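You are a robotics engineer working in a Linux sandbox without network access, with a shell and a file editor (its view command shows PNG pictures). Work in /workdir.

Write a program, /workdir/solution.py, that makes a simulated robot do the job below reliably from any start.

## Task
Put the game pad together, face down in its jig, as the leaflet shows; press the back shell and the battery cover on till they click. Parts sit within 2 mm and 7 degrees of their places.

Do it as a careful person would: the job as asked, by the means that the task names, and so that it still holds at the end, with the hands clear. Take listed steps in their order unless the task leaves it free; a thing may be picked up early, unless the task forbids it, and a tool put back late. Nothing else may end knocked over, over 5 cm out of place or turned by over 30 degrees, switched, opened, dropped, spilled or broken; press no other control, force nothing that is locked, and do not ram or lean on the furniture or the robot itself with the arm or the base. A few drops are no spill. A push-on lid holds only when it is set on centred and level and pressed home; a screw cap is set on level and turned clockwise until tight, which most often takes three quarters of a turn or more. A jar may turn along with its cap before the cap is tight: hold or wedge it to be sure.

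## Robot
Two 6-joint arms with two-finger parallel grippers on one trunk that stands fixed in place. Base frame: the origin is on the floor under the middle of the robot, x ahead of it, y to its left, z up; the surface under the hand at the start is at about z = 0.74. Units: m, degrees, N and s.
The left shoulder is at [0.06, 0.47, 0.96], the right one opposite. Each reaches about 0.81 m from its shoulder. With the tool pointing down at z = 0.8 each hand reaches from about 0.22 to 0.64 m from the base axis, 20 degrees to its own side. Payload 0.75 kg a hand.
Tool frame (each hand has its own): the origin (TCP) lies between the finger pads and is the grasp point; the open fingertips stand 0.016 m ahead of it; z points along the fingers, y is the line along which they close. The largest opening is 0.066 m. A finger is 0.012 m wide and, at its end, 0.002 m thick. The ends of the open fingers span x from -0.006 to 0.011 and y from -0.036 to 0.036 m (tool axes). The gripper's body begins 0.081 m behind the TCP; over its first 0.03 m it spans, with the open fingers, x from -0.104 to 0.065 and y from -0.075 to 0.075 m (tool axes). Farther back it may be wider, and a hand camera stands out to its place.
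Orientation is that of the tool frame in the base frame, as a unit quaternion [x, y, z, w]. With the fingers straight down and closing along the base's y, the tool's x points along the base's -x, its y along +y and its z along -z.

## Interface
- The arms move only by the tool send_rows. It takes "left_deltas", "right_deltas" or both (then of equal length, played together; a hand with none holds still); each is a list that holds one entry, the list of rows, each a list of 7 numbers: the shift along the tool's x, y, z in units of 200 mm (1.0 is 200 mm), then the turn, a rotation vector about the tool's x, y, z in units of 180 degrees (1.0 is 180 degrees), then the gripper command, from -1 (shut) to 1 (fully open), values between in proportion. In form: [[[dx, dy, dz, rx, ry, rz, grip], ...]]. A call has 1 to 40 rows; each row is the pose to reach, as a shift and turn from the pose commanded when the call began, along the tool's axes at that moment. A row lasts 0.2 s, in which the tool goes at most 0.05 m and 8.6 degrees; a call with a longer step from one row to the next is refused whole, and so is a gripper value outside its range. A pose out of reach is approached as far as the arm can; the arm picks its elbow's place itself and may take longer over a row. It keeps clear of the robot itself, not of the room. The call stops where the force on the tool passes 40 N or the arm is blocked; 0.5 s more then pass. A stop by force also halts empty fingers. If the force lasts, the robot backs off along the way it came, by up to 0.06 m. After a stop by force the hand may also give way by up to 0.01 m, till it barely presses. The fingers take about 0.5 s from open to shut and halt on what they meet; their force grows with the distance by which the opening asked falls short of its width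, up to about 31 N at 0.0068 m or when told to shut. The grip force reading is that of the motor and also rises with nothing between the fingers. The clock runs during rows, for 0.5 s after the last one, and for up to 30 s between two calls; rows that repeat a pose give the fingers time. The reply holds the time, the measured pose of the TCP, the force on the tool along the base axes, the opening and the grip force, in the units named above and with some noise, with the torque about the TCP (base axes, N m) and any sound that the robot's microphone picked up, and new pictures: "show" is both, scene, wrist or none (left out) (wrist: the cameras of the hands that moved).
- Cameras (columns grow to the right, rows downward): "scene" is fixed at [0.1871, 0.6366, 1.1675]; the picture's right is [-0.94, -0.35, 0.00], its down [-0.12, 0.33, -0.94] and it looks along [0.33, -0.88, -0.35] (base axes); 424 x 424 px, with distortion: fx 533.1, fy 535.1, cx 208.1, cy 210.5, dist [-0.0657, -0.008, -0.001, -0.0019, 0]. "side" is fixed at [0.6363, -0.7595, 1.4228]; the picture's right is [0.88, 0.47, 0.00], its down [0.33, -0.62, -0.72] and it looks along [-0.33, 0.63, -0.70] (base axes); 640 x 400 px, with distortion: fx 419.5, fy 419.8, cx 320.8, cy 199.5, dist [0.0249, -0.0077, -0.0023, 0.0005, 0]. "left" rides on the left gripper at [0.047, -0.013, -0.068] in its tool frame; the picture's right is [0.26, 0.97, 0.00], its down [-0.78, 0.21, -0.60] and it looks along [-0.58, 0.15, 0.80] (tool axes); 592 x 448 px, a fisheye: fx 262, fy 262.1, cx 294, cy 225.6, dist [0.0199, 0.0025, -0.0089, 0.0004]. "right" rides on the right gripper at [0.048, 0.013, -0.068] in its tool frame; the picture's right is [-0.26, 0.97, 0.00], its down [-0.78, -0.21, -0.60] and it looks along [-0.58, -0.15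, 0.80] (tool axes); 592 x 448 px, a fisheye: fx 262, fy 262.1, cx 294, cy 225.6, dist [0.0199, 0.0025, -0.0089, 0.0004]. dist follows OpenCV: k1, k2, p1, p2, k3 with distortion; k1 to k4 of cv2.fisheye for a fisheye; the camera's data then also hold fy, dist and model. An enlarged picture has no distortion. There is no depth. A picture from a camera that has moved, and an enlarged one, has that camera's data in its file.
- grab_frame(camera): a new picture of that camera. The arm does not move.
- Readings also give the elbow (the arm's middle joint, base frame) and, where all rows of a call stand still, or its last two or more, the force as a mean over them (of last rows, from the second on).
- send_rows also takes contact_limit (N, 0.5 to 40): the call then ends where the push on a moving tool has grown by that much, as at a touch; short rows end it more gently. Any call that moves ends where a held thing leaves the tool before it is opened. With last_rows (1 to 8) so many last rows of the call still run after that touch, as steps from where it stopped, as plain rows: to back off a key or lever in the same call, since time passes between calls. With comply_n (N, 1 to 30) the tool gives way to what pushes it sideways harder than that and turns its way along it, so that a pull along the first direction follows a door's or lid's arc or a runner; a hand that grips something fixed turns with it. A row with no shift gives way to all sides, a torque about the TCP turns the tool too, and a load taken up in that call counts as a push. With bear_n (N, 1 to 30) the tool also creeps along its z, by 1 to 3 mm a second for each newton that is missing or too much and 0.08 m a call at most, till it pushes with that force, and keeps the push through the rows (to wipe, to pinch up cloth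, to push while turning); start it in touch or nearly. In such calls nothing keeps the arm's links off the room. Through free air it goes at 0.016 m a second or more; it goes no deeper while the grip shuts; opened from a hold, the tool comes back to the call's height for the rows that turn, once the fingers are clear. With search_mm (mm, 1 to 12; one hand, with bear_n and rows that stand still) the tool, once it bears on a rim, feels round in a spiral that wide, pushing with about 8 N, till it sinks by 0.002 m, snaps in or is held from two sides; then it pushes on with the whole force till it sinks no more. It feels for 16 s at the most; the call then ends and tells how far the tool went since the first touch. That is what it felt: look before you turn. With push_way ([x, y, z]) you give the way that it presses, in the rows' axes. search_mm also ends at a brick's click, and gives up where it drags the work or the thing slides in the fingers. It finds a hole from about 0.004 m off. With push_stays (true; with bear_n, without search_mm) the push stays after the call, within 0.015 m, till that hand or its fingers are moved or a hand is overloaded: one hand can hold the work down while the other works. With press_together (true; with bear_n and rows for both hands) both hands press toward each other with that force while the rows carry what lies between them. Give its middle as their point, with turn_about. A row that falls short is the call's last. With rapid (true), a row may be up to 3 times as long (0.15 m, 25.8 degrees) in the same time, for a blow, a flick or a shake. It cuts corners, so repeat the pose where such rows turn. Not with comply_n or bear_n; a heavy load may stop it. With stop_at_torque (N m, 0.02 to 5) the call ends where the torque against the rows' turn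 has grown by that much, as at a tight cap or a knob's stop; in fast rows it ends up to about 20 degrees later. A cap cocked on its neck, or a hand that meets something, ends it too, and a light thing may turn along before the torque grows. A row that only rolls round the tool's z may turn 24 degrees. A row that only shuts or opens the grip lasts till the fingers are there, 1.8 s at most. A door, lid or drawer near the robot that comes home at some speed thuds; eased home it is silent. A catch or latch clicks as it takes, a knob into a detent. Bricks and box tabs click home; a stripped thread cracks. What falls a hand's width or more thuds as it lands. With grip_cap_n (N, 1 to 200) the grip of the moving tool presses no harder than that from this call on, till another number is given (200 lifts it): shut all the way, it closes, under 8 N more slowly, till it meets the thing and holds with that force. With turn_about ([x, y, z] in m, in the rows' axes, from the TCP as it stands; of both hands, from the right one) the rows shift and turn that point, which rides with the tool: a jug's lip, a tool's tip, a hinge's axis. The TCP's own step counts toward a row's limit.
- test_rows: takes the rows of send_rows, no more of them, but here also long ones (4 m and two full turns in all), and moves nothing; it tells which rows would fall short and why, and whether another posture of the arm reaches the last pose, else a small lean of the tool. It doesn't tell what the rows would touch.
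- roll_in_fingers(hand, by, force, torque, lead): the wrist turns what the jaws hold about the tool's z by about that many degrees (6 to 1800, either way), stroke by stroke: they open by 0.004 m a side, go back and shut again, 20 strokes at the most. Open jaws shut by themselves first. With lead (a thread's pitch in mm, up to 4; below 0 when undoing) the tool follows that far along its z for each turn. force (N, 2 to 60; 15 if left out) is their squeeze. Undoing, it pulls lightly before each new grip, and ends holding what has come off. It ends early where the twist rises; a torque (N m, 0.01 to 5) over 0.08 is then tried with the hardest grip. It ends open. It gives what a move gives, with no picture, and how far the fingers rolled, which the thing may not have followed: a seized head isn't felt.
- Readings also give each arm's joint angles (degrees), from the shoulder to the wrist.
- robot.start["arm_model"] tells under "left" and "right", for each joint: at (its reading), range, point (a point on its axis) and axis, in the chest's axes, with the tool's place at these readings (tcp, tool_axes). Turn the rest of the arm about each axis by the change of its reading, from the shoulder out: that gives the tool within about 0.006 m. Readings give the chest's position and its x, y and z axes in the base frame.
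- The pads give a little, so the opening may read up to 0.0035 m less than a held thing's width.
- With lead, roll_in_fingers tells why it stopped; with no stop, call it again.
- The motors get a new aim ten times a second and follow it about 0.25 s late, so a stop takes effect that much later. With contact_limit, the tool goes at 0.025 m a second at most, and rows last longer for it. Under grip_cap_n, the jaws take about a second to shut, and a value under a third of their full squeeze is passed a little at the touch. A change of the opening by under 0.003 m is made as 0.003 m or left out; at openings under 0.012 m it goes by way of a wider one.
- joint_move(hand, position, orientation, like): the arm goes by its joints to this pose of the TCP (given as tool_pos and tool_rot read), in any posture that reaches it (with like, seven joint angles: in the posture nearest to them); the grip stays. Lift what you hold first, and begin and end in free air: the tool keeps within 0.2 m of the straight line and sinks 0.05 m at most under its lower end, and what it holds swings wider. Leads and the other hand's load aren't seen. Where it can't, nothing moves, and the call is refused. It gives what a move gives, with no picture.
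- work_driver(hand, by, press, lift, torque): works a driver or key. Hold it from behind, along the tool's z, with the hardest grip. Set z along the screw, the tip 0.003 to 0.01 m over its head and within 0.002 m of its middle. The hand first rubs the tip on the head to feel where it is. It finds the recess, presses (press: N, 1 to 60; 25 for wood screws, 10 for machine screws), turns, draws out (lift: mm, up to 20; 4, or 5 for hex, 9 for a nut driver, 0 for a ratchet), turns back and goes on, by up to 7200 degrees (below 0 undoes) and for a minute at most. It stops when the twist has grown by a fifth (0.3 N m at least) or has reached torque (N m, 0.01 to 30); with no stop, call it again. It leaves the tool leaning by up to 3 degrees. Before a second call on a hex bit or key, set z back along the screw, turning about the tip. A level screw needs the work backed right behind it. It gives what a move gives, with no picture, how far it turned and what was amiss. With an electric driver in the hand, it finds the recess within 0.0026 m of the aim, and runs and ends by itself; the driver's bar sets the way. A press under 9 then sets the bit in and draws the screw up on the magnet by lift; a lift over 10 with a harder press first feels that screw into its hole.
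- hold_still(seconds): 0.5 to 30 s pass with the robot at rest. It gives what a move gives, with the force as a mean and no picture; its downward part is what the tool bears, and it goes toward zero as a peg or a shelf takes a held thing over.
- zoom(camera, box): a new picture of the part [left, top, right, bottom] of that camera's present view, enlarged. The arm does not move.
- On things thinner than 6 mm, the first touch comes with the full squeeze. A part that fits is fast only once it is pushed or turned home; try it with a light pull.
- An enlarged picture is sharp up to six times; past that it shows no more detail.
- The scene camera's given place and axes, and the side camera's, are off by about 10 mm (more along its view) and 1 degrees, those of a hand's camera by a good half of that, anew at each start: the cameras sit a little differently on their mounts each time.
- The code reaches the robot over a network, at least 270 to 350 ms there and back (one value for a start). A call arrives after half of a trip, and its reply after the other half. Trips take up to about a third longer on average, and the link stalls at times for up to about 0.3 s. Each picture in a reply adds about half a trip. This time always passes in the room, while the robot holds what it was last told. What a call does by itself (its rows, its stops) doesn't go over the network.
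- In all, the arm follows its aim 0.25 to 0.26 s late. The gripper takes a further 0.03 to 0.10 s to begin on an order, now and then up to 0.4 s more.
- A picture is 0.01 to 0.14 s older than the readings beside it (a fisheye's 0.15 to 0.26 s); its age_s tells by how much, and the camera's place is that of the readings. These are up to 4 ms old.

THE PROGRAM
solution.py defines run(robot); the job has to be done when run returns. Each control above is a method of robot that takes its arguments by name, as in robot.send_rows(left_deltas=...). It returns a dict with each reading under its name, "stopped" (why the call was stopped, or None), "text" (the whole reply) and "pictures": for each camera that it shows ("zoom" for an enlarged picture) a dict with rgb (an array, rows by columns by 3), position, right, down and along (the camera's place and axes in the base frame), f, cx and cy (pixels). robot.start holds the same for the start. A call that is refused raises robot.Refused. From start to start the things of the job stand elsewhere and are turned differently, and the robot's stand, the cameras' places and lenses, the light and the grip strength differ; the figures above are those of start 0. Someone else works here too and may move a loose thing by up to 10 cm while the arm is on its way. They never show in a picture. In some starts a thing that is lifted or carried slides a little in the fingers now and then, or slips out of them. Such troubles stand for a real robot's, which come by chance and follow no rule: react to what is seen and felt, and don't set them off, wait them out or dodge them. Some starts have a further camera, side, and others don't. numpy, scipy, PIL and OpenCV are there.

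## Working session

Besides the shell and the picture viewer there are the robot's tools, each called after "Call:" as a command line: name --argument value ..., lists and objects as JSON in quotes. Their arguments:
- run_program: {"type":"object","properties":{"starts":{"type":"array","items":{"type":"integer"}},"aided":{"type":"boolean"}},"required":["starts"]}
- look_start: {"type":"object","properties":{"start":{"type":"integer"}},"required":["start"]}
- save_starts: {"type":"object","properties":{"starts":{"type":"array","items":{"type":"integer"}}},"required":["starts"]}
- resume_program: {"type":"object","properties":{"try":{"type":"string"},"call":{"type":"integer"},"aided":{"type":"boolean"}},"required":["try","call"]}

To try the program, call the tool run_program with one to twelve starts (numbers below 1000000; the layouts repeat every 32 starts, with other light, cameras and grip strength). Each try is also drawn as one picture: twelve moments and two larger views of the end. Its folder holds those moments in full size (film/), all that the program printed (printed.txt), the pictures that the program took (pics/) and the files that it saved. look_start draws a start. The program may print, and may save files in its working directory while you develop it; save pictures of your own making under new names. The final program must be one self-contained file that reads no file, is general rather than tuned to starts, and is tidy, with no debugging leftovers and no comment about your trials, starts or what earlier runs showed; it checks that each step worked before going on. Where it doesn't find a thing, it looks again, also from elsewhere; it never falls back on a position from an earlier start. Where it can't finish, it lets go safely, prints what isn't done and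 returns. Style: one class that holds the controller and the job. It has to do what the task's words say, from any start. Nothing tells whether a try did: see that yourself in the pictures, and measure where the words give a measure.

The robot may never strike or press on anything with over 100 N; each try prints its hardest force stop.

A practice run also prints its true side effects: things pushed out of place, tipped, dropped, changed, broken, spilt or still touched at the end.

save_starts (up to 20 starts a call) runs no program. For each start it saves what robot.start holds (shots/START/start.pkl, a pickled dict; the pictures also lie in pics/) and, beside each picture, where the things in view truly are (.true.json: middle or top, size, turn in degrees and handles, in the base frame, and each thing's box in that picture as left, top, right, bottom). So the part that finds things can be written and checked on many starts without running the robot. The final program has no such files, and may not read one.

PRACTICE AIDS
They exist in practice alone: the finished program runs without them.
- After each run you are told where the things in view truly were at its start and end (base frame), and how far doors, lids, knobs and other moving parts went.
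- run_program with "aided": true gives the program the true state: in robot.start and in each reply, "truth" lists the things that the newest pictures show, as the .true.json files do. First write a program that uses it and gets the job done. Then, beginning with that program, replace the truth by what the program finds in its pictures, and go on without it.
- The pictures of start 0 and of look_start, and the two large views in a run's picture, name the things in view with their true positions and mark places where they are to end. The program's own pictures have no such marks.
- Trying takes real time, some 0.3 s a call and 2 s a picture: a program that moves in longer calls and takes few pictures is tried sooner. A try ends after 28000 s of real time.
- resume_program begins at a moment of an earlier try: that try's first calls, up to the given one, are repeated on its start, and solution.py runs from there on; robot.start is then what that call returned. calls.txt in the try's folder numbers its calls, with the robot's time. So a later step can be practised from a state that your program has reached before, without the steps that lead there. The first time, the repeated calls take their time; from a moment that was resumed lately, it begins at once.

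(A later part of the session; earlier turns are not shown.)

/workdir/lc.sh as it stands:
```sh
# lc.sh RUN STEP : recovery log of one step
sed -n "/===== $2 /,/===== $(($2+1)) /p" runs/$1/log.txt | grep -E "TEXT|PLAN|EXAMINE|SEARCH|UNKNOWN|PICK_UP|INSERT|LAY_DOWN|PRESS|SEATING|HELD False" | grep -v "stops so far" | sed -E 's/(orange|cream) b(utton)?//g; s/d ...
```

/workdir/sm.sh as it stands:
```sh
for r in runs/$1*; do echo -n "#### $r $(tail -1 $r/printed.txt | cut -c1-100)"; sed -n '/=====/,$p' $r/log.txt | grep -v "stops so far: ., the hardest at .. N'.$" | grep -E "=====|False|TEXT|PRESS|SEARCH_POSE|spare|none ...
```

Call:
run_program --starts '[162,165,166,167,168,169,171,176]'

```text
start 162: the program ran to its end; ended at 1400 s after 545 calls; force stops 0; side effects: none; picture: runs/041_start162/film.png
truly, at the start (base frame, m): orange pad button middle [0.359, -0.017, 0.746], turned 171.0 degrees; cream pad button middle [0.395, 0.028, 0.746], turned -18.0 degrees; cream pad button middle [0.289, -0.125, 0.746], turned -164.0 degrees; orange pad button middle [0.397, -0.112, 0.746], turned 178.0 degrees; direction key middle [0.342, -0.08, 0.746], turned 138.0 degrees; start key strip middle [0.602, 0.076, 0.745], turned -114.0 degrees; contact rubber middle [0.468, 0.214, 0.756], turned -84.0 degrees; contact rubber middle [0.477, 0.139, 0.756], turned -84.0 degrees; pad circuit board middle [0.533, 0.183, 0.758], turned -84.0 degrees; battery pack middle [0.363, 0.122, 0.744], turned 73.0 degrees; back shell middle [0.402, -0.248, 0.749], turned 169.0 degrees; battery cover middle [0.587, -0.325, 0.746], turned -16.0 degrees; front shell middle [0.475, -0.05, 0.759], turned -90.0 degrees; ribbed rest middle [0.503, 0.18, 0.747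], turned -84.0 degrees; yellow plug middle [0.484, 0.397, 0.746], turned -90.0 degrees; yellow lead middle [0.372, 0.431, 0.743]
truly, at the end (base frame, m): orange pad button middle [0.463, -0.092, 0.753], turned 141.0 degrees; cream pad button middle [0.475, -0.104, 0.753], turned -2.0 degrees; cream pad button middle [0.487, -0.092, 0.753], turned -168.0 degrees; orange pad button middle [0.475, -0.08, 0.753], turned -176.0 degrees; direction key middle [0.475, -0.008, 0.753], turned 90.0 degrees; start key strip middle [0.469, -0.05, 0.753], turned -90.0 degrees; contact rubber middle [0.476, -0.092, 0.761], turned -90.0 degrees; contact rubber middle [0.475, -0.008, 0.761], turned -180.0 degrees; pad circuit board middle [0.475, -0.05, 0.766], turned -90.0 degrees; battery pack middle [0.475, -0.05, 0.778], turned 90.0 degrees; back shell middle [0.475, -0.05, 0.768], turned -90.0 degrees; battery cover middle [0.475, -0.05, 0.779], turned -90.0 degrees; polish bottle middle [0.3, -0.432, 0.776], turned -95.0 degrees; alcohol bottle middle [0.375, -0.432, 0.783], turned -80.0 degrees; yellow lead middle [0.372, 0.431, 0.743]; swab tube middle [0.455, -0.431, 0.783], turned -85.0 degrees
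done 1390.5

start 165: the program ran to its end; ended at 1100 s after 461 calls; force stops 0; side effects: none; picture: runs/041_start165/film.png
truly, at the start (base frame, m): orange pad button middle [0.436, 0.048, 0.746], turned -137.0 degrees; cream pad button middle [0.292, -0.162, 0.746], turned -65.0 degrees; cream pad button middle [0.424, -0.38, 0.746], turned 78.0 degrees; orange pad button middle [0.533, -0.123, 0.746], turned -171.0 degrees; direction key middle [0.359, -0.156, 0.746], turned -31.0 degrees; start key strip middle [0.596, -0.129, 0.745], turned -70.0 degrees; contact rubber middle [0.509, 0.171, 0.756], turned -91.0 degrees; contact rubber middle [0.508, 0.095, 0.756], turned -91.0 degrees; pad circuit board middle [0.569, 0.133, 0.758], turned -91.0 degrees; battery pack middle [0.352, -0.002, 0.744], turned 8.0 degrees; back shell middle [0.574, -0.334, 0.749], turned 106.0 degrees; battery cover middle [0.476, -0.279, 0.746], turned -4.0 degrees; front shell middle [0.475, -0.1, 0.759], turned -90.0 degrees; ribbed rest middle [0.539, 0.133, 0.747], turned -91.0 degrees; yellow lead middle [0.372, 0.381, 0.743]; yellow plug middle [0.484, 0.347, 0.746], turned -90.0 degrees
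truly, at the end (base frame, m): orange pad button middle [0.475, -0.13, 0.753], turned -152.0 degrees; cream pad button middle [0.475, -0.154, 0.753], turned -88.0 degrees; cream pad button middle [0.487, -0.142, 0.753], turned 49.0 degrees; orange pad button middle [0.463, -0.142, 0.753], turned -144.0 degrees; direction key middle [0.475, -0.058, 0.753], turned 0.0 degrees; start key strip middle [0.469, -0.1, 0.753], turned -90.0 degrees; contact rubber middle [0.475, -0.058, 0.761], turned 180.0 degrees; contact rubber middle [0.474, -0.142, 0.761], turned -90.0 degrees; pad circuit board middle [0.475, -0.1, 0.766], turned -90.0 degrees; battery pack middle [0.475, -0.1, 0.778], turned 90.0 degrees; back shell middle [0.475, -0.1, 0.768], turned -90.0 degrees; battery cover middle [0.475, -0.1, 0.779], turned -90.0 degrees; yellow lead middle [0.372, 0.381, 0.743]; polish bottle middle [0.3, -0.482, 0.776], turned -95.0 degrees; alcohol bottle middle [0.375, -0.482, 0.783], turned -80.0 degrees; yellow plug middle [0.484, 0.347, 0.746], turned -90.0 degrees
done 1091.8

start 166: the program ran to its end; ended at 1101 s after 452 calls; force stops 0; side effects: none; picture: runs/041_start166/film.png
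truly, at the start (base frame, m): orange pad button middle [0.355, -0.115, 0.746], turned 148.0 degrees; cream pad button middle [0.376, 0.181, 0.746], turned -37.0 degrees; cream pad button middle [0.292, -0.064, 0.746], turned -71.0 degrees; orange pad button middle [0.291, -0.105, 0.746], turned -25.0 degrees; direction key middle [0.342, 0.044, 0.746], turned 159.0 degrees; start key strip middle [0.444, 0.148, 0.745], turned 91.0 degrees; contact rubber middle [0.516, 0.256, 0.756], turned -88.0 degrees; contact rubber middle [0.52, 0.18, 0.756], turned -88.0 degrees; pad circuit board middle [0.579, 0.221, 0.758], turned -88.0 degrees; battery pack middle [0.573, 0.055, 0.744], turned -10.0 degrees; back shell middle [0.492, -0.276, 0.749], turned 152.0 degrees; battery cover middle [0.403, 0.244, 0.746], turned 132.0 degrees; ribbed rest middle [0.549, 0.219, 0.747], turned -88.0 degrees; front shell middle [0.475, 0.0, 0.759], turned -90.0 degrees; yellow plug middle [0.484, 0.447, 0.746], turned -90.0 degrees; yellow lead middle [0.372, 0.481, 0.743]
truly, at the end (base frame, m): orange pad button middle [0.463, -0.042, 0.753], turned 147.0 degrees; cream pad button middle [0.475, -0.054, 0.753], turned 2.0 degrees; cream pad button middle [0.487, -0.042, 0.753], turned -75.0 degrees; orange pad button middle [0.475, -0.03, 0.753], turned -115.0 degrees; direction key middle [0.475, 0.043, 0.753], turned -90.0 degrees; start key strip middle [0.469, 0.0, 0.753], turned 91.0 degrees; contact rubber middle [0.475, 0.043, 0.761], turned 0.0 degrees; contact rubber middle [0.475, -0.042, 0.761], turned -90.0 degrees; pad circuit board middle [0.475, 0.0, 0.766], turned -90.0 degrees; battery pack middle [0.475, 0.0, 0.778], turned 90.0 degrees; back shell middle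 [0.475, 0.0, 0.768], turned -90.0 degrees; battery cover middle [0.475, 0.0, 0.779], turned 90.0 degrees; polish bottle middle [0.3, -0.382, 0.776], turned -95.0 degrees; alcohol bottle middle [0.375, -0.382, 0.783], turned -80.0 degrees; swab tube middle [0.455, -0.381, 0.783], turned -85.0 degrees; yellow lead middle [0.372, 0.481, 0.743]
done 1092.4

start 167: the program ran to its end; ended at 1072 s after 445 calls; force stops 0; side effects: none; picture: runs/041_start167/film.png
truly, at the start (base frame, m): orange pad button middle [0.505, 0.112, 0.746], turned 178.0 degrees; cream pad button middle [0.333, -0.236, 0.746], turned 41.0 degrees; cream pad button middle [0.391, -0.04, 0.746], turned -168.0 degrees; orange pad button middle [0.603, -0.141, 0.746], turned -92.0 degrees; direction key middle [0.398, 0.035, 0.746], turned -11.0 degrees; start key strip middle [0.334, -0.078, 0.745], turned 116.0 degrees; contact rubber middle [0.371, 0.192, 0.756], turned -92.0 degrees; contact rubber middle [0.368, 0.116, 0.756], turned -92.0 degrees; pad circuit board middle [0.43, 0.152, 0.758], turned -92.0 degrees; battery pack middle [0.57, -0.021, 0.744], turned 65.0 degrees; back shell middle [0.403, -0.306, 0.749], turned -13.0 degrees; battery cover middle [0.527, -0.188, 0.746], turned 88.0 degrees; ribbed rest middle [0.4, 0.153, 0.747], turned -92.0 degrees; front shell middle [0.475, -0.05, 0.759], turned -90.0 degrees; yellow plug middle [0.484, 0.397, 0.746], turned -90.0 degrees; yellow lead middle [0.372, 0.431, 0.743]
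truly, at the end (base frame, m): orange pad button middle [0.475, -0.08, 0.753], turned 179.0 degrees; cream pad button middle [0.487, -0.092, 0.753], turned 144.0 degrees; cream pad button middle [0.475, -0.104, 0.753], turned -147.0 degrees; orange pad button middle [0.463, -0.092, 0.753], turned -43.0 degrees; direction key middle [0.475, -0.008, 0.753], turned -91.0 degrees; start key strip middle [0.469, -0.05, 0.753], turned 90.0 degrees; contact rubber middle [0.475, -0.008, 0.761], turned 0.0 degrees; contact rubber middle [0.475, -0.092, 0.761], turned -90.0 degrees; pad circuit board middle [0.475, -0.05, 0.766], turned -90.0 degrees; battery pack middle [0.475, -0.05, 0.778], turned -90.0 degrees; back shell middle [0.475, -0.05, 0.768], turned 90.0 degrees; battery cover middle [0.475, -0.05, 0.779], turned -90.0 degrees; polish bottle middle [0.3, -0.432, 0.776], turned -95.0 degrees; alcohol bottle middle [0.375, -0.432, 0.783], turned -80.0 degrees; yellow lead middle [0.372, 0.431, 0.743]; swab tube middle [0.455, -0.431, 0.783], turned -85.0 degrees
done 1063.4

start 168: the program ran to its end; ended at 1204 s after 494 calls; force stops 0; side effects: none; picture: runs/041_start168/film.png
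truly, at the start (base frame, m): orange pad button middle [0.519, -0.125, 0.746], turned 160.0 degrees; cream pad button middle [0.551, -0.171, 0.746], turned -175.0 degrees; cream pad button middle [0.433, 0.012, 0.746], turned -153.0 degrees; orange pad button middle [0.482, 0.151, 0.746], turned 76.0 degrees; direction key middle [0.444, -0.065, 0.746], turned -105.0 degrees; start key strip middle [0.349, 0.017, 0.745], turned 78.0 degrees; contact rubber middle [0.552, 0.254, 0.756], turned -93.0 degrees; contact rubber middle [0.549, 0.178, 0.756], turned -93.0 degrees; pad circuit board middle [0.611, 0.213, 0.758], turned -93.0 degrees; battery pack middle [0.363, 0.153, 0.744], turned -157.0 degrees; back shell middle [0.616, -0.143, 0.749], turned 91.0 degrees; battery cover middle [0.39, -0.158, 0.746], turned 175.0 degrees; front shell middle [0.525, 0.0, 0.759], turned -90.0 degrees; polish bottle middle [0.35, -0.382, 0.776], turned -95.0 degrees; alcohol bottle middle [0.425, -0.382, 0.783], turned -80.0 degrees; swab tube middle [0.505, -0.381, 0.783], turned -85.0 degrees
truly, at the end (base frame, m): orange pad button middle [0.513, -0.042, 0.753], turned 124.0 degrees; cream pad button middle [0.525, -0.054, 0.753], turned -174.0 degrees; cream pad button middle [0.537, -0.042, 0.753], turned -167.0 degrees; orange pad button middle [0.525, -0.03, 0.753], turned 32.0 degrees; direction key middle [0.525, 0.042, 0.753], turned -90.0 degrees; start key strip middle [0.519, 0.0, 0.753], turned 90.0 degrees; contact rubber middle [0.525, 0.042, 0.761], turned -180.0 degrees; contact rubber middle [0.525, -0.042, 0.761], turned -90.0 degrees; pad circuit board middle [0.525, 0.0, 0.766], turned -90.0 degrees; battery pack middle [0.525, 0.0, 0.778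], turned 90.0 degrees; back shell middle [0.525, 0.0, 0.768], turned 90.0 degrees; battery cover middle [0.525, 0.0, 0.779], turned -90.0 degrees; polish bottle middle [0.35, -0.382, 0.776], turned -95.0 degrees; alcohol bottle middle [0.425, -0.382, 0.783], turned -80.0 degrees; swab tube middle [0.505, -0.381, 0.783], turned -85.0 degrees; yellow lead middle [0.422, 0.481, 0.743]
done 1194.4

start 169: the program ran to its end; ended at 1096 s after 451 calls; force stops 0; side effects: none; picture: runs/041_start169/film.png
truly, at the start (base frame, m): orange pad button middle [0.342, 0.035, 0.746], turned 94.0 degrees; cream pad button middle [0.401, -0.094, 0.746], turned -21.0 degrees; cream pad button middle [0.325, -0.032, 0.746], turned 127.0 degrees; orange pad button middle [0.351, -0.222, 0.746], turned -109.0 degrees; direction key middle [0.393, -0.176, 0.746], turned 76.0 degrees; start key strip middle [0.37, -0.04, 0.745], turned 47.0 degrees; contact rubber middle [0.502, 0.17, 0.756], turned -86.0 degrees; contact rubber middle [0.507, 0.094, 0.756], turned -86.0 degrees; pad circuit board middle [0.565, 0.136, 0.758], turned -86.0 degrees; battery pack middle [0.378, 0.195, 0.744], turned -38.0 degrees; back shell middle [0.544, -0.264, 0.749], turned 53.0 degrees; battery cover middle [0.578, -0.02, 0.746], turned -140.0 degrees; ribbed rest middle [0.535, 0.134, 0.747], turned -86.0 degrees; yellow plug middle [0.484, 0.397, 0.746], turned -90.0 degrees; yellow lead middle [0.372, 0.431, 0.743]; yellow plug middle [0.49, 0.463, 0.746], turned -90.0 degrees
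truly, at the end (base frame, m): orange pad button middle [0.475, -0.08, 0.753], turned 136.0 degrees; cream pad button middle [0.487, -0.092, 0.753], turned 12.0 degrees; cream pad button middle [0.475, -0.104, 0.753], turned 80.0 degrees; orange pad button middle [0.463, -0.092, 0.753], turned -108.0 degrees; direction key middle [0.475, -0.008, 0.753], turned 0.0 degrees; start key strip middle [0.469, -0.05, 0.753], turned -90.0 degrees; contact rubber middle [0.476, -0.092, 0.761], turned -90.0 degrees; contact rubber middle [0.476, -0.008, 0.761], turned 0.0 degrees; pad circuit board middle [0.475, -0.05, 0.766], turned -90.0 degrees; battery pack middle [0.475, -0.05, 0.778], turned -90.0 degrees; back shell middle [0.475, -0.05, 0.768], turned 90.0 degrees; battery cover middle [0.475, -0.05, 0.779], turned -90.0 degrees; polish bottle middle [0.3, -0.432, 0.776], turned -95.0 degrees; alcohol bottle middle [0.375, -0.432, 0.783], turned -80.0 degrees; yellow lead middle [0.372, 0.431, 0.743]; swab tube middle [0.455, -0.431, 0.783], turned -85.0 degrees
done 1087.8

start 171: the program ran to its end; ended at 1213 s after 479 calls; force stops 0; side effects: none; picture: runs/041_start171/film.png
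truly, at the start (base frame, m): orange pad button middle [0.402, 0.014, 0.746], turned -110.0 degrees; cream pad button middle [0.288, -0.069, 0.746], turned -142.0 degrees; cream pad button middle [0.362, -0.046, 0.746], turned 33.0 degrees; orange pad button middle [0.439, -0.158, 0.746], turned -93.0 degrees; direction key middle [0.59, 0.014, 0.746], turned -89.0 degrees; start key strip middle [0.336, 0.031, 0.745], turned 95.0 degrees; contact rubber middle [0.52, 0.249, 0.756], turned -99.0 degrees; contact rubber middle [0.508, 0.174, 0.756], turned -99.0 degrees; pad circuit board middle [0.574, 0.202, 0.758], turned -99.0 degrees; battery pack middle [0.357, 0.126, 0.744], turned 141.0 degrees; back shell middle [0.564, -0.205, 0.749], turned 90.0 degrees; battery cover middle [0.348, -0.14, 0.746], turned 107.0 degrees; ribbed rest middle [0.545, 0.207, 0.747], turned -99.0 degrees; front shell middle [0.475, 0.0, 0.759], turned -90.0 degrees; yellow plug middle [0.484, 0.447, 0.746], turned -90.0 degrees; yellow lead middle [0.372, 0.481, 0.743]
truly, at the end (base frame, m): orange pad button middle [0.463, -0.042, 0.753], turned -94.0 degrees; cream pad button middle [0.487, -0.042, 0.753], turned -178.0 degrees; cream pad button middle [0.475, -0.054, 0.753], turned 49.0 degrees; orange pad button middle [0.475, -0.03, 0.753], turned -150.0 degrees; direction key middle [0.475, 0.042, 0.753], turned 0.0 degrees; start key strip middle [0.469, 0.0, 0.753], turned 89.0 degrees; contact rubber middle [0.475, -0.042, 0.761], turned -90.0 degrees; contact rubber middle [0.476, 0.042, 0.761], turned 0.0 degrees; pad circuit board middle [0.475, 0.0, 0.766], turned -90.0 degrees; battery pack middle [0.475, 0.0, 0.778], turned 90.0 degrees; back shell middle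 [0.475, 0.0, 0.768], turned 90.0 degrees; battery cover middle [0.475, 0.0, 0.779], turned 90.0 degrees; polish bottle middle [0.3, -0.382, 0.776], turned -95.0 degrees; alcohol bottle middle [0.375, -0.382, 0.783], turned -80.0 degrees; swab tube middle [0.455, -0.381, 0.783], turned -85.0 degrees; yellow lead middle [0.372, 0.481, 0.743]
done 1204.2

start 176: the program ran to its end; ended at 1825 s after 691 calls; force stops 0; side effects: none; picture: runs/041_start176/film.png
truly, at the start (base frame, m): orange pad button middle [0.404, -0.115, 0.746], turned 150.0 degrees; cream pad button middle [0.402, -0.319, 0.746], turned -113.0 degrees; cream pad button middle [0.457, -0.123, 0.746], turned 173.0 degrees; orange pad button middle [0.641, -0.308, 0.746], turned -73.0 degrees; direction key middle [0.374, 0.064, 0.746], turned 73.0 degrees; start key strip middle [0.636, 0.089, 0.745], turned 120.0 degrees; contact rubber middle [0.501, 0.224, 0.756], turned -97.0 degrees; contact rubber middle [0.492, 0.148, 0.756], turned -97.0 degrees; pad circuit board middle [0.557, 0.178, 0.758], turned -97.0 degrees; battery pack middle [0.44, 0.026, 0.744], turned 58.0 degrees; back shell middle [0.521, -0.271, 0.749], turned 178.0 degrees; battery cover middle [0.381, -0.238, 0.746], turned 28.0 degrees; ribbed rest middle [0.528, 0.182, 0.747], turned -97.0 degrees; front shell middle [0.525, -0.05, 0.759], turned -90.0 degrees; yellow plug middle [0.534, 0.397, 0.746], turned -90.0 degrees; polish bottle middle [0.35, -0.432, 0.776], turned -95.0 degrees
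truly, at the end (base frame, m): orange pad button middle [0.525, -0.08, 0.753], turned 150.0 degrees; cream pad button middle [0.537, -0.092, 0.753], turned 4.0 degrees; cream pad button middle [0.525, -0.104, 0.753], turned -122.0 degrees; orange pad button middle [0.513, -0.092, 0.753], turned -12.0 degrees; direction key middle [0.525, -0.008, 0.753], turned 90.0 degrees; start key strip middle [0.519, -0.05, 0.753], turned 90.0 degrees; contact rubber middle [0.525, -0.092, 0.761], turned -90.0 degrees; contact rubber middle [0.525, -0.007, 0.761], turned -180.0 degrees; pad circuit board middle [0.525, -0.05, 0.766], turned -90.0 degrees; battery pack middle [0.525, -0.049, 0.778], turned -90.0 degrees; back shell middle [0.525, -0.05, 0.768], turned -90.0 degrees; battery cover middle [0.532, -0.043, 0.788], turned -44.0 degrees; front shell middle [0.525, -0.05, 0.759], turned -90.0 degrees; leaflet middle [0.784, -0.05, 0.873], turned -90.0 degrees; yellow lead middle [0.422, 0.431, 0.743]; yellow plug middle [0.534, 0.397, 0.746], turned -90.0 degrees
FAILED no cover is to be found 1824.0
```

```bash
cd /workdir && sh sm.sh 041 | sed -E 's/< *[0-9.]+ SEARCH_POSE True[^>]*>/o/g' | cut -c1-900; sh lc.sh 041_start176 11 2500
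```

```text
#### runs/041_start162 done 1390.5 |dire opsssssssss < 327.8 INSERT False> op. |star Rp. |oran Rps. |oran ps. |crea ops.pt. |crea ops. |rubb Rpp. |rubb Rpp. |boar Rpps. |back p.*P. |batt Rps. |cove Rps.*P. |end 
#### runs/041_start165 done 1091.8 |dire op. |star Rp. |oran Rps. |oran ps. |crea ps. |crea ops. |rubb Rpp. |rubb Rpp. |boar Rpp. |back p.*P. |batt Rp.pt.pt. |cove R o ops.*P. |end 
#### runs/041_start166 done 1092.4 |dire Rp. |star Rps. |oran pss. |oran ps. |crea < 469.0 SEARCH_POSE False [291.0 -68.8 740.3 y132.9 t0.8] 0.66 50> < 469.0 EXAMINE False [291.0 -68.4 739.9 y-45.0 t0.0]> ops.pt. |crea op. |rubb R < 612.8 HELD False 43.6 chg [ 0. 0. 0. 0. -0. 0.] [-256.4 38.9 27.4> < 612.8 PICK_UP False> < 624.5 HELD False 43.6 chg [ 0. 0. 0. 0. -0. 0.] [-164.0 -46.6 10.>pp. |rubb p. |boar Rpps. |back p.*P. |batt Rps. |cove Rps.*P. |end 
#### runs/041_start167 done 1063.4 |dire R op. |star Rps. |oran R ops. |oran op. |crea ops. |crea opss. |rubb R < 595.1 HELD False 43.5 chg [ 0. 0. 0. -0. -0. -0.] [-240.3 -104.0 29> < 595.1 PICK_UP False> < 609.8 HELD False 43.5 chg [ 0. 0. 0. -0. -0. -0.] [-332.5 -91.3 7.6>pp. |rubb p. |boar Rpp. |back p.*P. |batt Rps. |cove Rp.*P. |end 
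#### runs/041_start168 done 1194.4 |dire R o op. |star Rp. |oran R op. |oran p. |crea ps. |crea op. |rubb Rpp. |rubb Rpp. |boar Rpps. |back Rp.*P. |batt R ops. |cove R opss.*P. |end 
#### runs/041_start169 done 1087.8 |dire op. |star Rps. |oran Rp. |oran ps. |crea < 459.4 SEARCH_POSE False [404.9 -88.0 745.9 y-138.0 t79.9] 0.34 -54> < 459.4 EXAMINE False [408.5 -92.1 740.8 y45.0 t0.0]> ops.pt. |crea ops. |rubb Rpp. |rubb Rpp. |boar Rpp. |back p.*P. |batt Rps. |cove R op.*P. |end 
#### runs/041_start171 done 1204.2 |dire R < 155.5 SEARCH_POSE False [588.1 18.4 752.4 y-136.9 t179.8] 0.61 66> < 155.5 EXAMINE False [588.2 18.4 741.0 y-45.0 t0.0]> op. |star Rps. |oran pss. |oran ops. |crea ops. |crea ops. |rubb Rpps. |rubb p. |boar Rpps. |back op.*P. |batt R <1018.5 SEARCH_POSE False [389.4 59.3 741.6 y75.8 t0.6] 0.6 35> <1018.5 EXAMINE False [389.4 59.6 741.8 y-11.5 t3.3]>p. |cove R <1111.5 TEXT short ["right hand out of reach, approached as far as the >ps.*P. |end 
#### runs/041_start176 FAILED no cover is to be found 1824.0 |dire R ops. |star R < 262.1 HELD False 10.2 chg [ 0. 0. 0. 0. 0. -0.] [-138.1 112.9 17.> < 262.1 PICK_UP False> op. |oran ps. |oran p. |crea ps. |crea pss. |rubb Rpp. |rubb Rpp. |boar Rpp. |back p.*P. |batt Rp. |cove R <1016.1 HELD False 50.2 chg [ 0. -0. 0. 0. 0. 0.] [-75.2 -117.2 11.> <1034.7 SEARCH_POSE False [410.3 20.0 741.1 y-150.2 t0.3] 0.48 -14> <1034.7 EXAMINE False [410.0 20.0 741.4 y30.0 t0.0]>pss <1155.2 BEST_SEAT None> <1155.2 INSERT False> <1177.8 PICK_UP False> <1184.3 PICK_UP False>pss.P.P <1337.1 SEATING False> o <1374.6 PICK_UP False> <1378.7 SEARCH_POSE False [565.6 -64.9 756.4 y11.1 t40.8] 0.77 127> <1378.7 EXAMINE False [552.7 -55.6 779.2 y175.1 t27.0]> <1422.3 SEARCH_POSE False [295.4 -369.3 762.2 y-90.6 t60.8] 0.48 -12> <1422.3 EXAMINE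 False [309.1 -369.1 741.4 y-90.0 t0.0]> <1450.4 SEARCH_POSE False [60
 PLAN [379 -244 741 y26 t0] right STRETCH skew10 c32 w53 l5 tilt40 rch375 spare [430 0.0 741 y1; EX T [379 -242 740 y27 t0]; PLAN [379 -242 740 y27 t0] right STRETCH skew20 c68 w58 l5 tilt40 rch353 spare [410 20 741 y30; PICK_UP T; HELD F 50 [-75 -117 11 y120 t0]; LAY_DOWN; PLAN [410 20 741 y30 t0] right c6.3 w34 l5 tilt35; SP F [410 20 741 y-150 t0] 0.48 -14; EX F [410 20 741 y30 t0]; UP [403 87 741]1.4; PLAN [402 87 741 y7 t0] right c8.9 w50 l5 tilt40; EX T [400 87 742 y7 t0]; PLAN [400 87 742 y7 t0] right c8.8 w50 l5 tilt40; PICK_UP T; INSERT F; LAY_DOWN; PLAN [430 -80 741 y-105 t0] right c5.3 w50 l5 tilt35; EX T [428 -87 742 y-109 t1]; PLAN [428 -87 742 y-109 t1] right c5.4 w50 l5 tilt35; PICK_UP F; PLAN [428 -87 742 y-109 t1] right c5.4 w50 l5 tilt35; EX T [429 -84 742 y-109 t1]; PLAN [429 -84 742 y-109 t1] right c5.4 w50 l5 tilt35; PICK_UP F; PLAN [429 -84 742 y-109 t1] right c5.4 w50 l5 tilt35; EX T [429 -83 742 y-109 t1]; PLAN [429 -83 742 y-109 t1] right c5.4 w50 l5 tilt35; PICK_UP T; INSERT T; SEATING T [-0 0.44 -0.2 0.6 0.47 -0.14]; PRESS right 22; SEATING T [-0 0.84 0.63 1 0.51 0.23]; PRESS right 25; SEATING F; PLAN [526 -55 774 y-90 t1] right c6.3 w50 l5 tilt40; SP T [552 -55 779 y175 t27] 0.84 168; EX T [552 -55 779 y175 t27]; PLAN [552 -55 779 y175 t27] right c33 w34 l5 tilt50 spare [430 0.0 741 y180 t0]; PICK_UP F; PLAN [552 -55 779 y175 t27] right c33 w34 l5 tilt50 spare [430 0.0 741 y180 t0]; SP F [565 -64 756 y11 t40] 0.77 127; EX F [552 -55 779 y175 t27]; UP [ 309 -369 741]6.3; PLAN [309 -369 741 y-90 t0] right c7.9 w34 l5 tilt35; SP F [295 -369 762 y-90 t60] 0.48 -12; EX F [309 -369 741 y-90 t0]; UP [607 -49 741]4.7 [590 -5 741]6.2; PLAN [606 -49 741 y88 t0] right c34 w53 l5 tilt35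 spare [370 80 741 y165 t0]; SP F [606 -43 758 y180 t90] 0.55 30; EX F [606 -49 741 y88 t0]; PLAN [590 -4 741 y-90 t0] right c43 w53 l5 tilt45 spare [410 40 741 y0 t0]; SP T [579 -6 730 y-89 t7] 0.95 43; EX F [590 -4 741 y-90 t0]; UP [ 604 -129 741]2.6 [599 -79 741]5.7; PLAN [604 -128 741 y-90 t0] right c6.4 w50 l5 tilt35; SP F [604 -128 741 y90 t0] 0.53 18; EX F [604 -128 741 y-90 t0]; PLAN [598 -78 741 y-43 t0] right c12 w50 l5 tilt30; SP F [598 -78 742 y-42 t1] 0.56 30; EX F [598 -78 741 y-43 t0]; UP [617 -55 741]2.1; PLAN [616 -55 741 y-90 t0] right c52 w41 l5 tilt50 spare [430 20 741 y-60 t0]; SP F [622 -55 758 y90 t90] 0.41 -54; EX F [616 -55 741 y-90 t0]; UP [602 -75 741]2.0 [ 601 -124 741]5.5; SP F [607 -70 758 y137 t90] 0.42 -46; EX F [601 -74 741 y-
```

View /workdir/runs/041_start176/film.png

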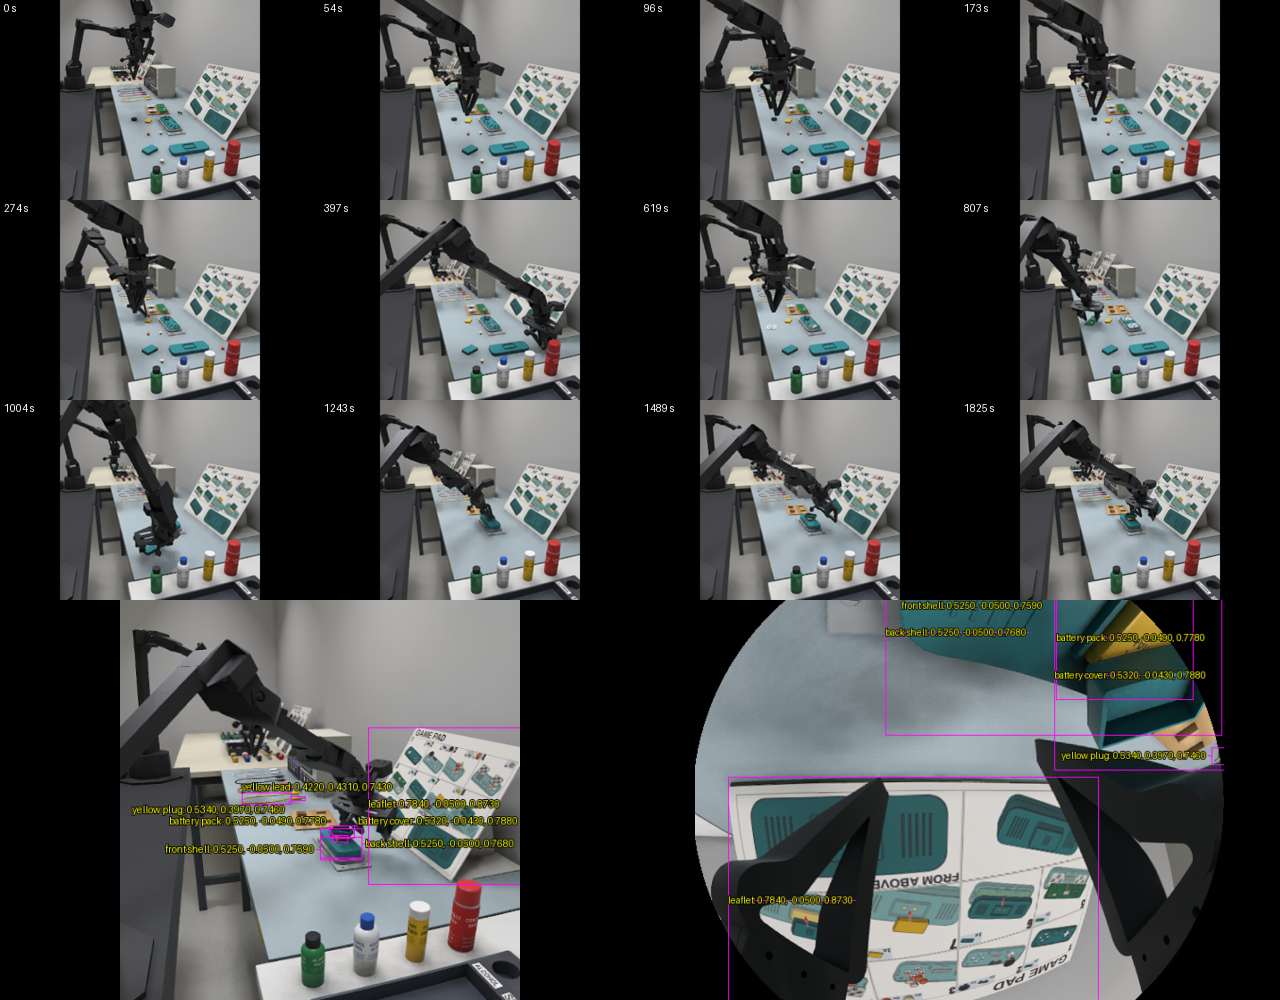

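```bash
cd /workdir && sed -n '/===== 11 /,$p' runs/041_start176/log.txt | grep -v "stops so far" | awk '$1<1345' | cut -c1-170 | grep -vE "^ *[0-9.]+ +cr" | awk '/fit[0-9]/{n++; if(n>4) next} !/fit[0-9]/{n=0} {print}' | head -150
```

```text
 985.6 ===== 11 cover call 394
 985.6 PLAN cover [379.5 -244.2 741.4 y26.6 t0.0] right STRETCH skew10 c32.1 w53 l5 tilt40 rch375 off [ 1. -3.] spare [430.0 0.0 741.4 y15.0 t0.0]
 996.0   mv r [ 381. -246.  797.] err [ 0.12 -1.27 -1.04] [-0.19  0.48 -0.19] F [-2.5, -1.0, -1.8] rch 372
 996.0 fit213 v116 cover m0.95 t1.00 d [ 0.43  1.8  -0.9 ] [-0.12 -0.21  0.99]
 996.0 EXAMINE True [379.0 -242.4 740.5 y27.6 t0.2]
 996.0 PLAN cover [379.0 -242.4 740.5 y27.6 t0.2] right STRETCH skew20 c68.9 w58 l5 tilt40 rch353 off [ 1. -1.] spare [410.0 20.0 741.4 y30.0 t0.0]
 999.6   mv r [ 380. -243.  760.] err [ 1.14 -0.44 -1.18] [ 0.15  0.12 -0.14] F [-2.5, -0.9, -1.5] rch 351
 999.6 fit214 v117 cover m0.99 t0.96 d [-0.04 -0.13  0.03] [0.23 0.09 0.05]
1002.6   mv r [ 381. -243.  749.] err [ 0.06 -0.46 -0.94] [0.13 0.27 0.16] F [-2.7, -0.7, -1.4] rch 352
1006.4 SET_GRIP 0 -> 50.2 10.5
1008.7   mv r [ 381. -243.  764.] err [ 0.92 -0.25  1.58] [-0.11  0.18 -0.57] F [1.1, 0.5, -0.3] rch 352
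1008.7 fit215 v118 cover m0.56 t0.51 d [0.48 1.17 1.37] [ 2.31 -2.58  1.29]
1008.7 fit216 v118 cover m0.64 t0.59 d [1.22 2.35 2.49] [ 2.27 -2.28 -0.49]
1008.7 fit217 v118 cover m0.57 t0.46 d [-0.51 -0.77  0.24] [-0.27  1.07 -0.2 ]
1008.7 fit218 v118 cover m0.57 t0.32 d [ 0.17 -0.22  0.28] [-0.31 -0.71 -0.58]
1008.7 HELD True 50.2 chg [ 0.97 -0.15  0.95 -0.4  28.72 -0.  ] [192.8 -143.0 15.2 y116.6 t28.9]
1008.7 PICK_UP True
1016.1   mv r [411.  20. 759.] err [-0.42  0.65  3.88] [-0.16 -0.22 -0.19] F [-3.7, -3.1, 1.6] rch 497
1016.1 fit222 v119 cover m0.64 t0.84 d [-0.05 -0.06 -0.01] [-0.01  0.01  0.34]
1016.1 fit223 v119 cover m0.67 t0.82 d [ 0.71  1.69 -0.02] [-0.54  0.41  0.82]
1016.1 fit224 v119 cover m0.56 t0.62 d [0.6  1.07 2.04] [ 3.33 -0.86  0.11]
1016.1 fit225 v119 cover m0.64 t0.70 d [0.47 1.5  1.59] [-3.42  2.63 -0.85]
1016.1 HELD False 50.2 chg [ 0. -0.  0.  0.  0.  0.] [-75.2 -117.2 11.9 y120.8 t0.2]
1022.9   mv r [411.  20. 798.] err [ 0.4  -1.1  -0.08] [ 0.01  0.17 -0.23] F [1.2, 0.6, -1.6] rch 489
1027.2   mv r [412.  18. 820.] err [-0.62 -0.33 -0.79] [-0.18  0.27 -0.24] F [-0.8, -0.3, -1.2] rch 486
1027.2 LAY_DOWN
1027.2 PLAN cover [410.0 20.0 741.4 y30.0 t0.0] right c6.3 w34 l5 tilt35 off [3. 0.] 
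1034.7   mv r [413.  22. 797.] err [-2.24 -1.89 -0.02] [0.07 0.22 0.1 ] F [-1.3, -2.8, -0.2] rch 493
1034.7 fit229 v120 cover m0.46 t0.00 d [ 0.02 -0.08 -0.13] [ 0.01 -0.02 -0.29]
1034.7 fit230 v120 cover m0.47 t0.00 d [ 0.22 -0.12 -0.25] [-0.21 -0.25 -0.28]
1034.7 fit231 v120 cover m0.38 t0.00 d [-0.37  0.64 -0.3 ] [ 0.31 -0.29 -0.23]
1034.7 fit232 v120 cover m0.48 t0.00 d [-0.25  0.11 -0.3 ] [ 0.1   0.23 -0.24]
1034.7 SEARCH_POSE False [410.3 20.0 741.1 y-150.2 t0.3] 0.48 -14
1034.7 EXAMINE False [410.0 20.0 741.4 y30.0 t0.0]
1041.9   mv r [411.  20. 871.] err [-1.09 -1.75 -2.35] [-0.01  0.47 -0.15] F [-2.1, -4.0, -2.0] rch 521
1041.9 UNKNOWN_PARTS cover[403  87 741]1.4
1041.9 PLAN cover [402.5 87.3 741.4 y7.1 t0.0] right c8.9 w50 l5 tilt40 off [0. 4.] 
1046.7   mv r [402.  91. 797.] err [-1.41 -1.12 -1.17] [-0.31  0.06 -0.33] F [0.7, 1.8, -1.0] rch 554
1046.7 fit242 v122 cover m1.00 t1.00 d [-1.81  0.02  1.36] [-0.66 -0.21  0.15]
1046.7 EXAMINE True [400.7 87.1 742.8 y7.3 t0.7]
1046.7 PLAN cover [400.7 87.1 742.8 y7.3 t0.7] right c8.8 w50 l5 tilt40 off [0. 4.] 
1049.7   mv r [400.  91. 762.] err [1.4  0.56 0.38] [ 0.09  0.18 -0.31] F [8.0, 8.2, -3.1] rch 557
1049.7 fit243 v123 cover m0.76 t1.00 d [ 0.11 -0.34  0.39] [-0.67  0.13  0.11]
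1052.8   mv r [400.  91. 751.] err [ 0.05 -1.31 -0.44] [0.06 0.33 0.11] F [-8.8, -9.8, -0.6] rch 557
1056.2 SET_GRIP 0 -> 49.5 9.6
1058.5   mv r [400.  91. 767.] err [ 0.07 -0.44 -2.07] [ 0.1  -0.02 -0.13] F [11.0, 11.9, -4.0] rch 556
1058.5 fit244 v124 cover m0.82 t1.00 d [-0.33 -0.32 -0.63] [-1.47  0.66  1.38]
1058.5 fit245 v124 cover m0.83 t1.00 d [-0.23  0.46  0.31] [ 0.57 -0.46 -0.88]
1058.5 fit246 v124 cover m0.82 t1.00 d [-0.32  2.12 -1.19] [13.52  0.47  1.48]
1058.5 fit247 v124 cover m0.82 t1.00 d [-0.34 -2.51  0.52] [-16.45   0.81   1.23]
1058.5 HELD True 49.5 chg [-0.9   0.26  3.18  1.19  0.6   0.53] [-144.3 -127.0 13.6 y97.1 t1.9]
1058.5 PICK_UP True
1058.5 BEST_SEAT [0.0 0.0 13.7 y180.0 t0.0]
1068.3   mv r [526. -56. 796.] err [-0.73 -1.06  0.9 ] [0.19 0.16 0.23] F [-7.8, -8.8, -0.9] rch 524
1068.3 fit249 v125 cover m0.93 t1.00 d [ 0.01 -2.86  0.93] [-0.86  1.16  2.46]
1068.3 HELD True 49.5 chg [ 1.45 -0.14 -2.45 -2.48  0.85 -1.1 ] [1.1 -3.6 46.0 y2.2 t1.5]
1068.3 fit250 v125 back shell m0.99 t0.95 d [ 0.12 -0.    0.04] [ 0.04 -0.03  0.02]
1071.2   mv r [529. -56. 793.] err [0.08 0.18 1.69] [-0.02 -0.11  0.33] F [-1.2, -2.0, -1.4] rch 532
1090.8 PROBE 4 [2.27 2.37 7.75] [-0.06 -0.86 -0.37] 
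1092.8   mv r [529. -56. 794.] err [-0.18 -0.58 -0.74] [-0.08  0.25  0.07] F [-4.6, -5.4, 0.8] rch 532
1092.8 fit251 v126 cover m0.93 t1.00 d [-0.14 -0.74  0.44] [-3.53  0.64  0.44]
1092.8 HELD True 49.5 chg [-0.03  0.05 -0.29 -0.75  3.54  0.  ] [0.3 -0.9 42.9 y0.4 t3.9]
1092.8 fit252 v126 back shell m0.97 t0.95 d [ 0.3  -0.18  0.35] [ 0.07 -0.1   0.  ]
1095.6   mv r [529. -56. 793.] err [ 0.16 -0.14  0.2 ] [0.06 0.01 0.2 ] F [-0.1, 0.6, 1.4] rch 529
1120.4 PROBE 4 [-0.01 -0.19  4.91] [ 0.64  0.97 -0.63] stir2.5 [2.94 3.09]
1122.3   mv r [529. -56. 794.] err [-2.09 -1.7  -3.56] [ 0.29  0.29 -0.05] F [-5.1, -8.0, 0.5] rch 528
1122.3 fit253 v127 cover m0.95 t1.00 d [-0.11 -0.14  2.85] [-1.73  1.11 -0.44]
1122.3 HELD True 49.8 chg [-2.03 -0.15 -1.85 -0.47  1.78  1.02] [1.3 -2.0 42.9 y-0.6 t2.3]
1122.3 fit254 v127 back shell m0.96 t0.94 d [ 0.05 -0.18  0.43] [ 0.02 -0.06 -0.  ]
1125.0   mv r [529. -56. 790.] err [-1.4   0.03  0.4 ] [0.16 0.08 0.21] F [-2.8, -2.8, 3.6] rch 528
1151.6 PROBE 4 [-1.93 -1.03 -1.06] [ 1.27 -0.66 -1.51] stir4 [2.94 2.95]
1151.6 fit255 v128 cover m0.70 t0.70 d [-0.09  1.89  2.2 ] [ 6.46  1.39 -0.16]
1151.6 fit256 v128 cover m0.79 t0.79 d [0.04 1.17 0.86] [-1.5   1.14  1.18]
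1151.6 fit257 v128 cover m0.92 t1.00 d [0.08 1.13 3.45] [-2.5   1.66 -0.49]
1151.6 HELD True 50.2 chg [-3.56 -0.39 -0.33 -0.63 17.56  1.52] [0.9 -1.3 37.6 y-1.5 t16.9]
1155.2   mv r [529. -56. 791.] err [-3.45 -1.43 -8.5 ] [ 0.17  0.84 -0.41] F [-4.1, -4.7, -0.8] rch 527
1155.2 fit258 v129 cover m0.91 t1.00 d [-0.23 -0.57  0.03] [ 0.42 -0.2   0.83]
1155.2 HELD True 50.2 chg [ 0.2   0.26 -0.57 -0.64 -0.48 -0.52] [1.2 -3.4 39.5 y-0.7 t18.0]
1155.2 fit259 v129 back shell m0.91 t0.90 d [ 0.26 -0.06  0.4 ] [ 0.08 -0.1  -0.03]
1155.2 BEST_SEAT None
1155.2 INSERT False
1162.8   mv r [432. -81. 752.] err [-0.63 -1.94  1.2 ] [ 0.18  0.21 -0.86] F [-4.2, -7.7, 8.4] rch 500
1162.8 fit260 v130 cover m0.95 t0.93 d [-0.26  0.57 -0.06] [-0.43  0.14 -0.75]
1162.8 HELD True 50.2 chg [-0.2   0.24  0.55  0.59  0.48  0.43] [27.1 -95.7 9.1 y-14.9 t1.0]
1166.2   mv r [432. -81. 762.] err [-1.05 -2.85 -6.86] [ 0.45  0.4  -0.42] F [3.1, 8.1, -3.0] rch 497
1170.3   mv r [431. -84. 778.] err [-1.94 -3.   -7.85] [ 0.54  0.52 -0.73] F [2.3, 3.1, -1.4] rch 492
1170.3 LAY_DOWN
1170.3 PLAN cover [430.0 -80.0 741.4 y-105.0 t0.0] right c5.3 w50 l5 tilt35 off [0. 3.] 
1174.5   mv r [433. -81. 797.] err [-2.07 -3.47 -9.38] [ 0.81  0.6  -0.48] F [0.4, -1.0, -1.7] rch 491
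1174.5 fit261 v131 cover m0.99 t1.00 d [7.4  0.23 0.67] [-1.01  0.07 -4.15]
1174.5 EXAMINE True [428.3 -87.2 742.1 y-109.2 t1.0]
1174.5 PLAN cover [428.3 -87.2 742.1 y-109.2 t1.0] right c5.4 w50 l5 tilt35 off [0. 3.] 
1177.8   mv r [432. -88. 761.] err [-1.68 -0.72 -4.97] [ 0.46  0.26 -0.12] F [-1.7, -2.2, 0.4] rch 494
1177.8 fit262 v132 cover m0.81 t0.67 d [-1.81  0.05  0.36] [ 0.06 -0.08  0.23]
1177.8 PICK_UP False
1177.8 PLAN cover [428.3 -87.2 742.1 y-109.2 t1.0] right c5.4 w50 l5 tilt35 off [0. 3.] 
1181.1   mv r [432. -88. 797.] err [-1.81 -1.6  -4.16] [ 0.5   0.29 -0.24] F [0.2, 0.9, 0.1] rch 493
1181.1 fit263 v133 cover m1.00 t1.00 d [-2.83 -0.    0.2 ] [-0.22  0.08  0.16]
1181.1 EXAMINE True [429.2 -84.5 742.3 y-109.0 t1.2]
1181.1 PLAN cover [429.2 -84.5 742.3 y-109.0 t1.2] right c5.4 w50 l5 tilt35 off [0. 3.] 
1184.3   mv r [433. -86. 761.] err [-1.45 -1.73 -4.77] [ 0.52  0.31 -0.21] F [-2.6, -5.4, 0.0] rch 496
1184.3 fit264 v134 cover m0.84 t0.70 d [-1.77 -0.25  0.13] [-0.13 -0.01  0.32]
1184.3 PICK_UP False
1184.3 PLAN cover [429.2 -84.5 742.3 y-109.0 t1.2] right c5.4 w50 l5 tilt35 off [0. 3.] 
1187.5   mv r [433. -86. 798.] err [-0.91 -1.15 -9.11] [ 0.39  0.29 -0.42] F [5.1, 8.6, -3.5] rch 496
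1187.5 fit265 v135 cover m1.00 t1.00 d [-1.26  0.14  0.32] [-0.09  0.04  0.03]
1187.5 EXAMINE True [429.8 -83.4 742.6 y-109.0 t1.3]
1187.5 PLAN cover [429.8 -83.4 742.6 y-109.0 t1.3] right c5.4 w50 l5 tilt35 off [0. 3.] 
1190.6   mv r [433. -85. 762.] err [-2.02 -3.14 -7.26] [ 0.8   0.46 -0.66] F [-0.5, -0.7, -1.5] rch 497
1190.6 fit266 v136 cover m0.83 t1.00 d [ 0.85 -0.48 -0.71] [-0.47 -0.42 -0.32]
1193.5   mv r [432. -85. 750.] err [-0.77 -2.21 -4.2 ] [ 0.52  0.03 -0.27] F [-3.0, -5.8, -0.8] rch 499
1205.4 SET_GRIP 0 -> 49.8 9.9
1207.7   mv r [432. -85. 764.] err [-0.39 -1.28 -1.13] [0.28 0.09 0.17] F [0.2, -0.8, -1.2] rch 498
1207.7 fit267 v137 cover m0.89 t1.00 d [-0.28 -0.13  0.07] [-1.51  0.96  1.4 ]
1207.7 HELD True 49.8 chg [-0.04  0.24  0.04 -1.59  1.51 -0.6 ] [30.6 -97.2 14.4 y-17.6 t3.4]
1207.7 PICK_UP True
1207.7 BEST_SEAT [0.0 0.0 13.7 y180.0 t0.0]
1212.0   mv r [529. -56. 792.] err [-0.85 -1.4  -1.24] [-0.04  0.16 -0.14] F [-0.3, 0.2, 1.0] rch 540
1212.0 fit268 v138 cover m0.97 t1.00 d [-0.04 -0.1  -0.07] [-0.42  0.23  0.35]
1212.0 HELD True 49.8 chg [ 0.1   0.04  0.04 -0.39  0.42 -0.16] [1.4 -1.0 42.9 y0.5 t0.6]
1212.0 fit269 v138 back shell m0.92 t0.99 d [ 0.1  -0.28  0.38] [ 0.03 -0.06  0.  ]
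1231.1 PROBE 4 [2.35 1.18 6.89] [-0.79 -0.16  0.3 ] 
1232.8   mv r [529. -56. 792.] err [ 1.24 -0.12  0.58] [-0.06  0.09  0.61] F [6.9, 7.0, 1.1] rch 543
1232.8 fit270 v139 cover m0.85 t0.82 d [ 0.08 -0.22 -0.17] [-1.08 -0.23 -0.23]
1232.8 fit271 v139 cover m0.96 t1.00 d [-0.07 -2.36  2.97] [-3.92  0.04 -0.2 ]
1232.8 HELD True 49.8 chg [-0.12 -0.06 -0.34  0.13  3.92  0.04] [-0.0 1.0 44.7 y-0.7 t4.0]
1232.8 fit272 v139 back shell m0.99 t0.94 d [ 0.29 -0.23  0.7 ] [ 0.07 -0.04  0.03]
1235.8   mv r [529. -56. 791.] err [-0.27 -0.49  0.03] [-0.11  0.13  0.2 ] F [-4.3, -5.7, 1.4] rch 535
1259.9 PROBE 4 [0.68 1.26 5.29] [ 0.05  0.18 -0.51] stir2.5 [3.06 1.54]
1261.8   mv r [529. -56. 792.] err [-0.36 -0.07 -3.21] [ 0.14  0.24 -0.1 ] F [4.8, 6.8, -0.1] rch 536
1261.8 fit273 v140 cover m0.91 t1.00 d [-0.01 -0.25  1.88] [-2.59  0.99 -0.61]
1261.8 HELD True 49.8 chg [-1.15 -0.17 -1.28 -0.34  2.63  1.02] [-0.2 -0.4 42.6 y-0.6 t3.0]
1261.8 fit274 v140 back shell m0.99 t0.96 d [ 0.35 -0.17  0.45] [ 0.05 -0.09  0.04]
1264.5   mv r [529. -56. 789.] err [0.29 0.22 0.37] [ 0.   -0.02  0.21] F [2.5, 4.9, 3.0] rch 532
1288.9 PROBE 4 [-2.34 -1.27 -1.08] [ 0.5   0.97 -0.26] stir4 [3.54 2.42]
1288.9 fit275 v141 cover m0.86 t0.68 d [-0.07  1.15  0.21] [1.52 0.78 1.55]
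1288.9 fit276 v141 cover m0.94 t1.00 d [-0.14  1.59  1.95] [4.15 0.59 0.22]
1288.9 fit277 v141 cover m0.81 t1.00 d [-0.39  0.64  2.56] [-5.82  0.59 -4.36]
1288.9 fit278 v141 cover m0.93 t0.99 d [-0.19 -0.34 -0.33] [-3.74  0.57 -0.73]
1288.9 HELD True 50.2 chg [-0.95  0.09  0.48 -1.61 -1.56 -0.53] [0.9 -1.0 33.8 y1.4 t0.6]
1288.9 INSERT True
1295.2   mv r [527. -58. 802.] err [-3.48 -1.91 -8.87] [ 0.45  0.85 -0.05] F [1.8, 3.9, 0.1] rch 532
1295.2 fit282 v142 back shell m1.00 t0.95 d [ 0.24 -0.02  0.24] [ 0.11 -0.13  0.02]
1295.2 fit283 v142 cover m0.89 t0.98 d [-0.01  0.44 -0.2 ] [ 0.6   0.47 -0.14]
1295.2 fit284 v142 cover m0.86 t0.99 d [ 0.81 -0.58 -1.62] [-1.17  1.51  0.71]
1295.2 SEATING True [-0.01  0.44 -0.2   0.6   0.47 -0.14]
1301.2   mv r [528. -54. 796.] err [-1.78 -0.73 -3.36] [-0.38  0.34  0.03] F [0.1, 0.2, 1.1] rch 535
1307.2 BEAR 22 [5.1, 3.8, 26.3] [6.25, 4.73, 16.63] [528.43 -51.46 776.72] aim [ 1.88  2.55 25.46]
1310.2   mv r [529. -51. 789.] err [-2.63 -1.66 -6.54] [-0.18  0.87  0.12] F [2.8, 2.1, -1.0] rch 522
1312.1   mv r [528. -54. 813.] err [-2.61 -2.14 -6.42] [-0.2   0.7   0.27] F [1.7, 1.7, 0.0] rch 536
```

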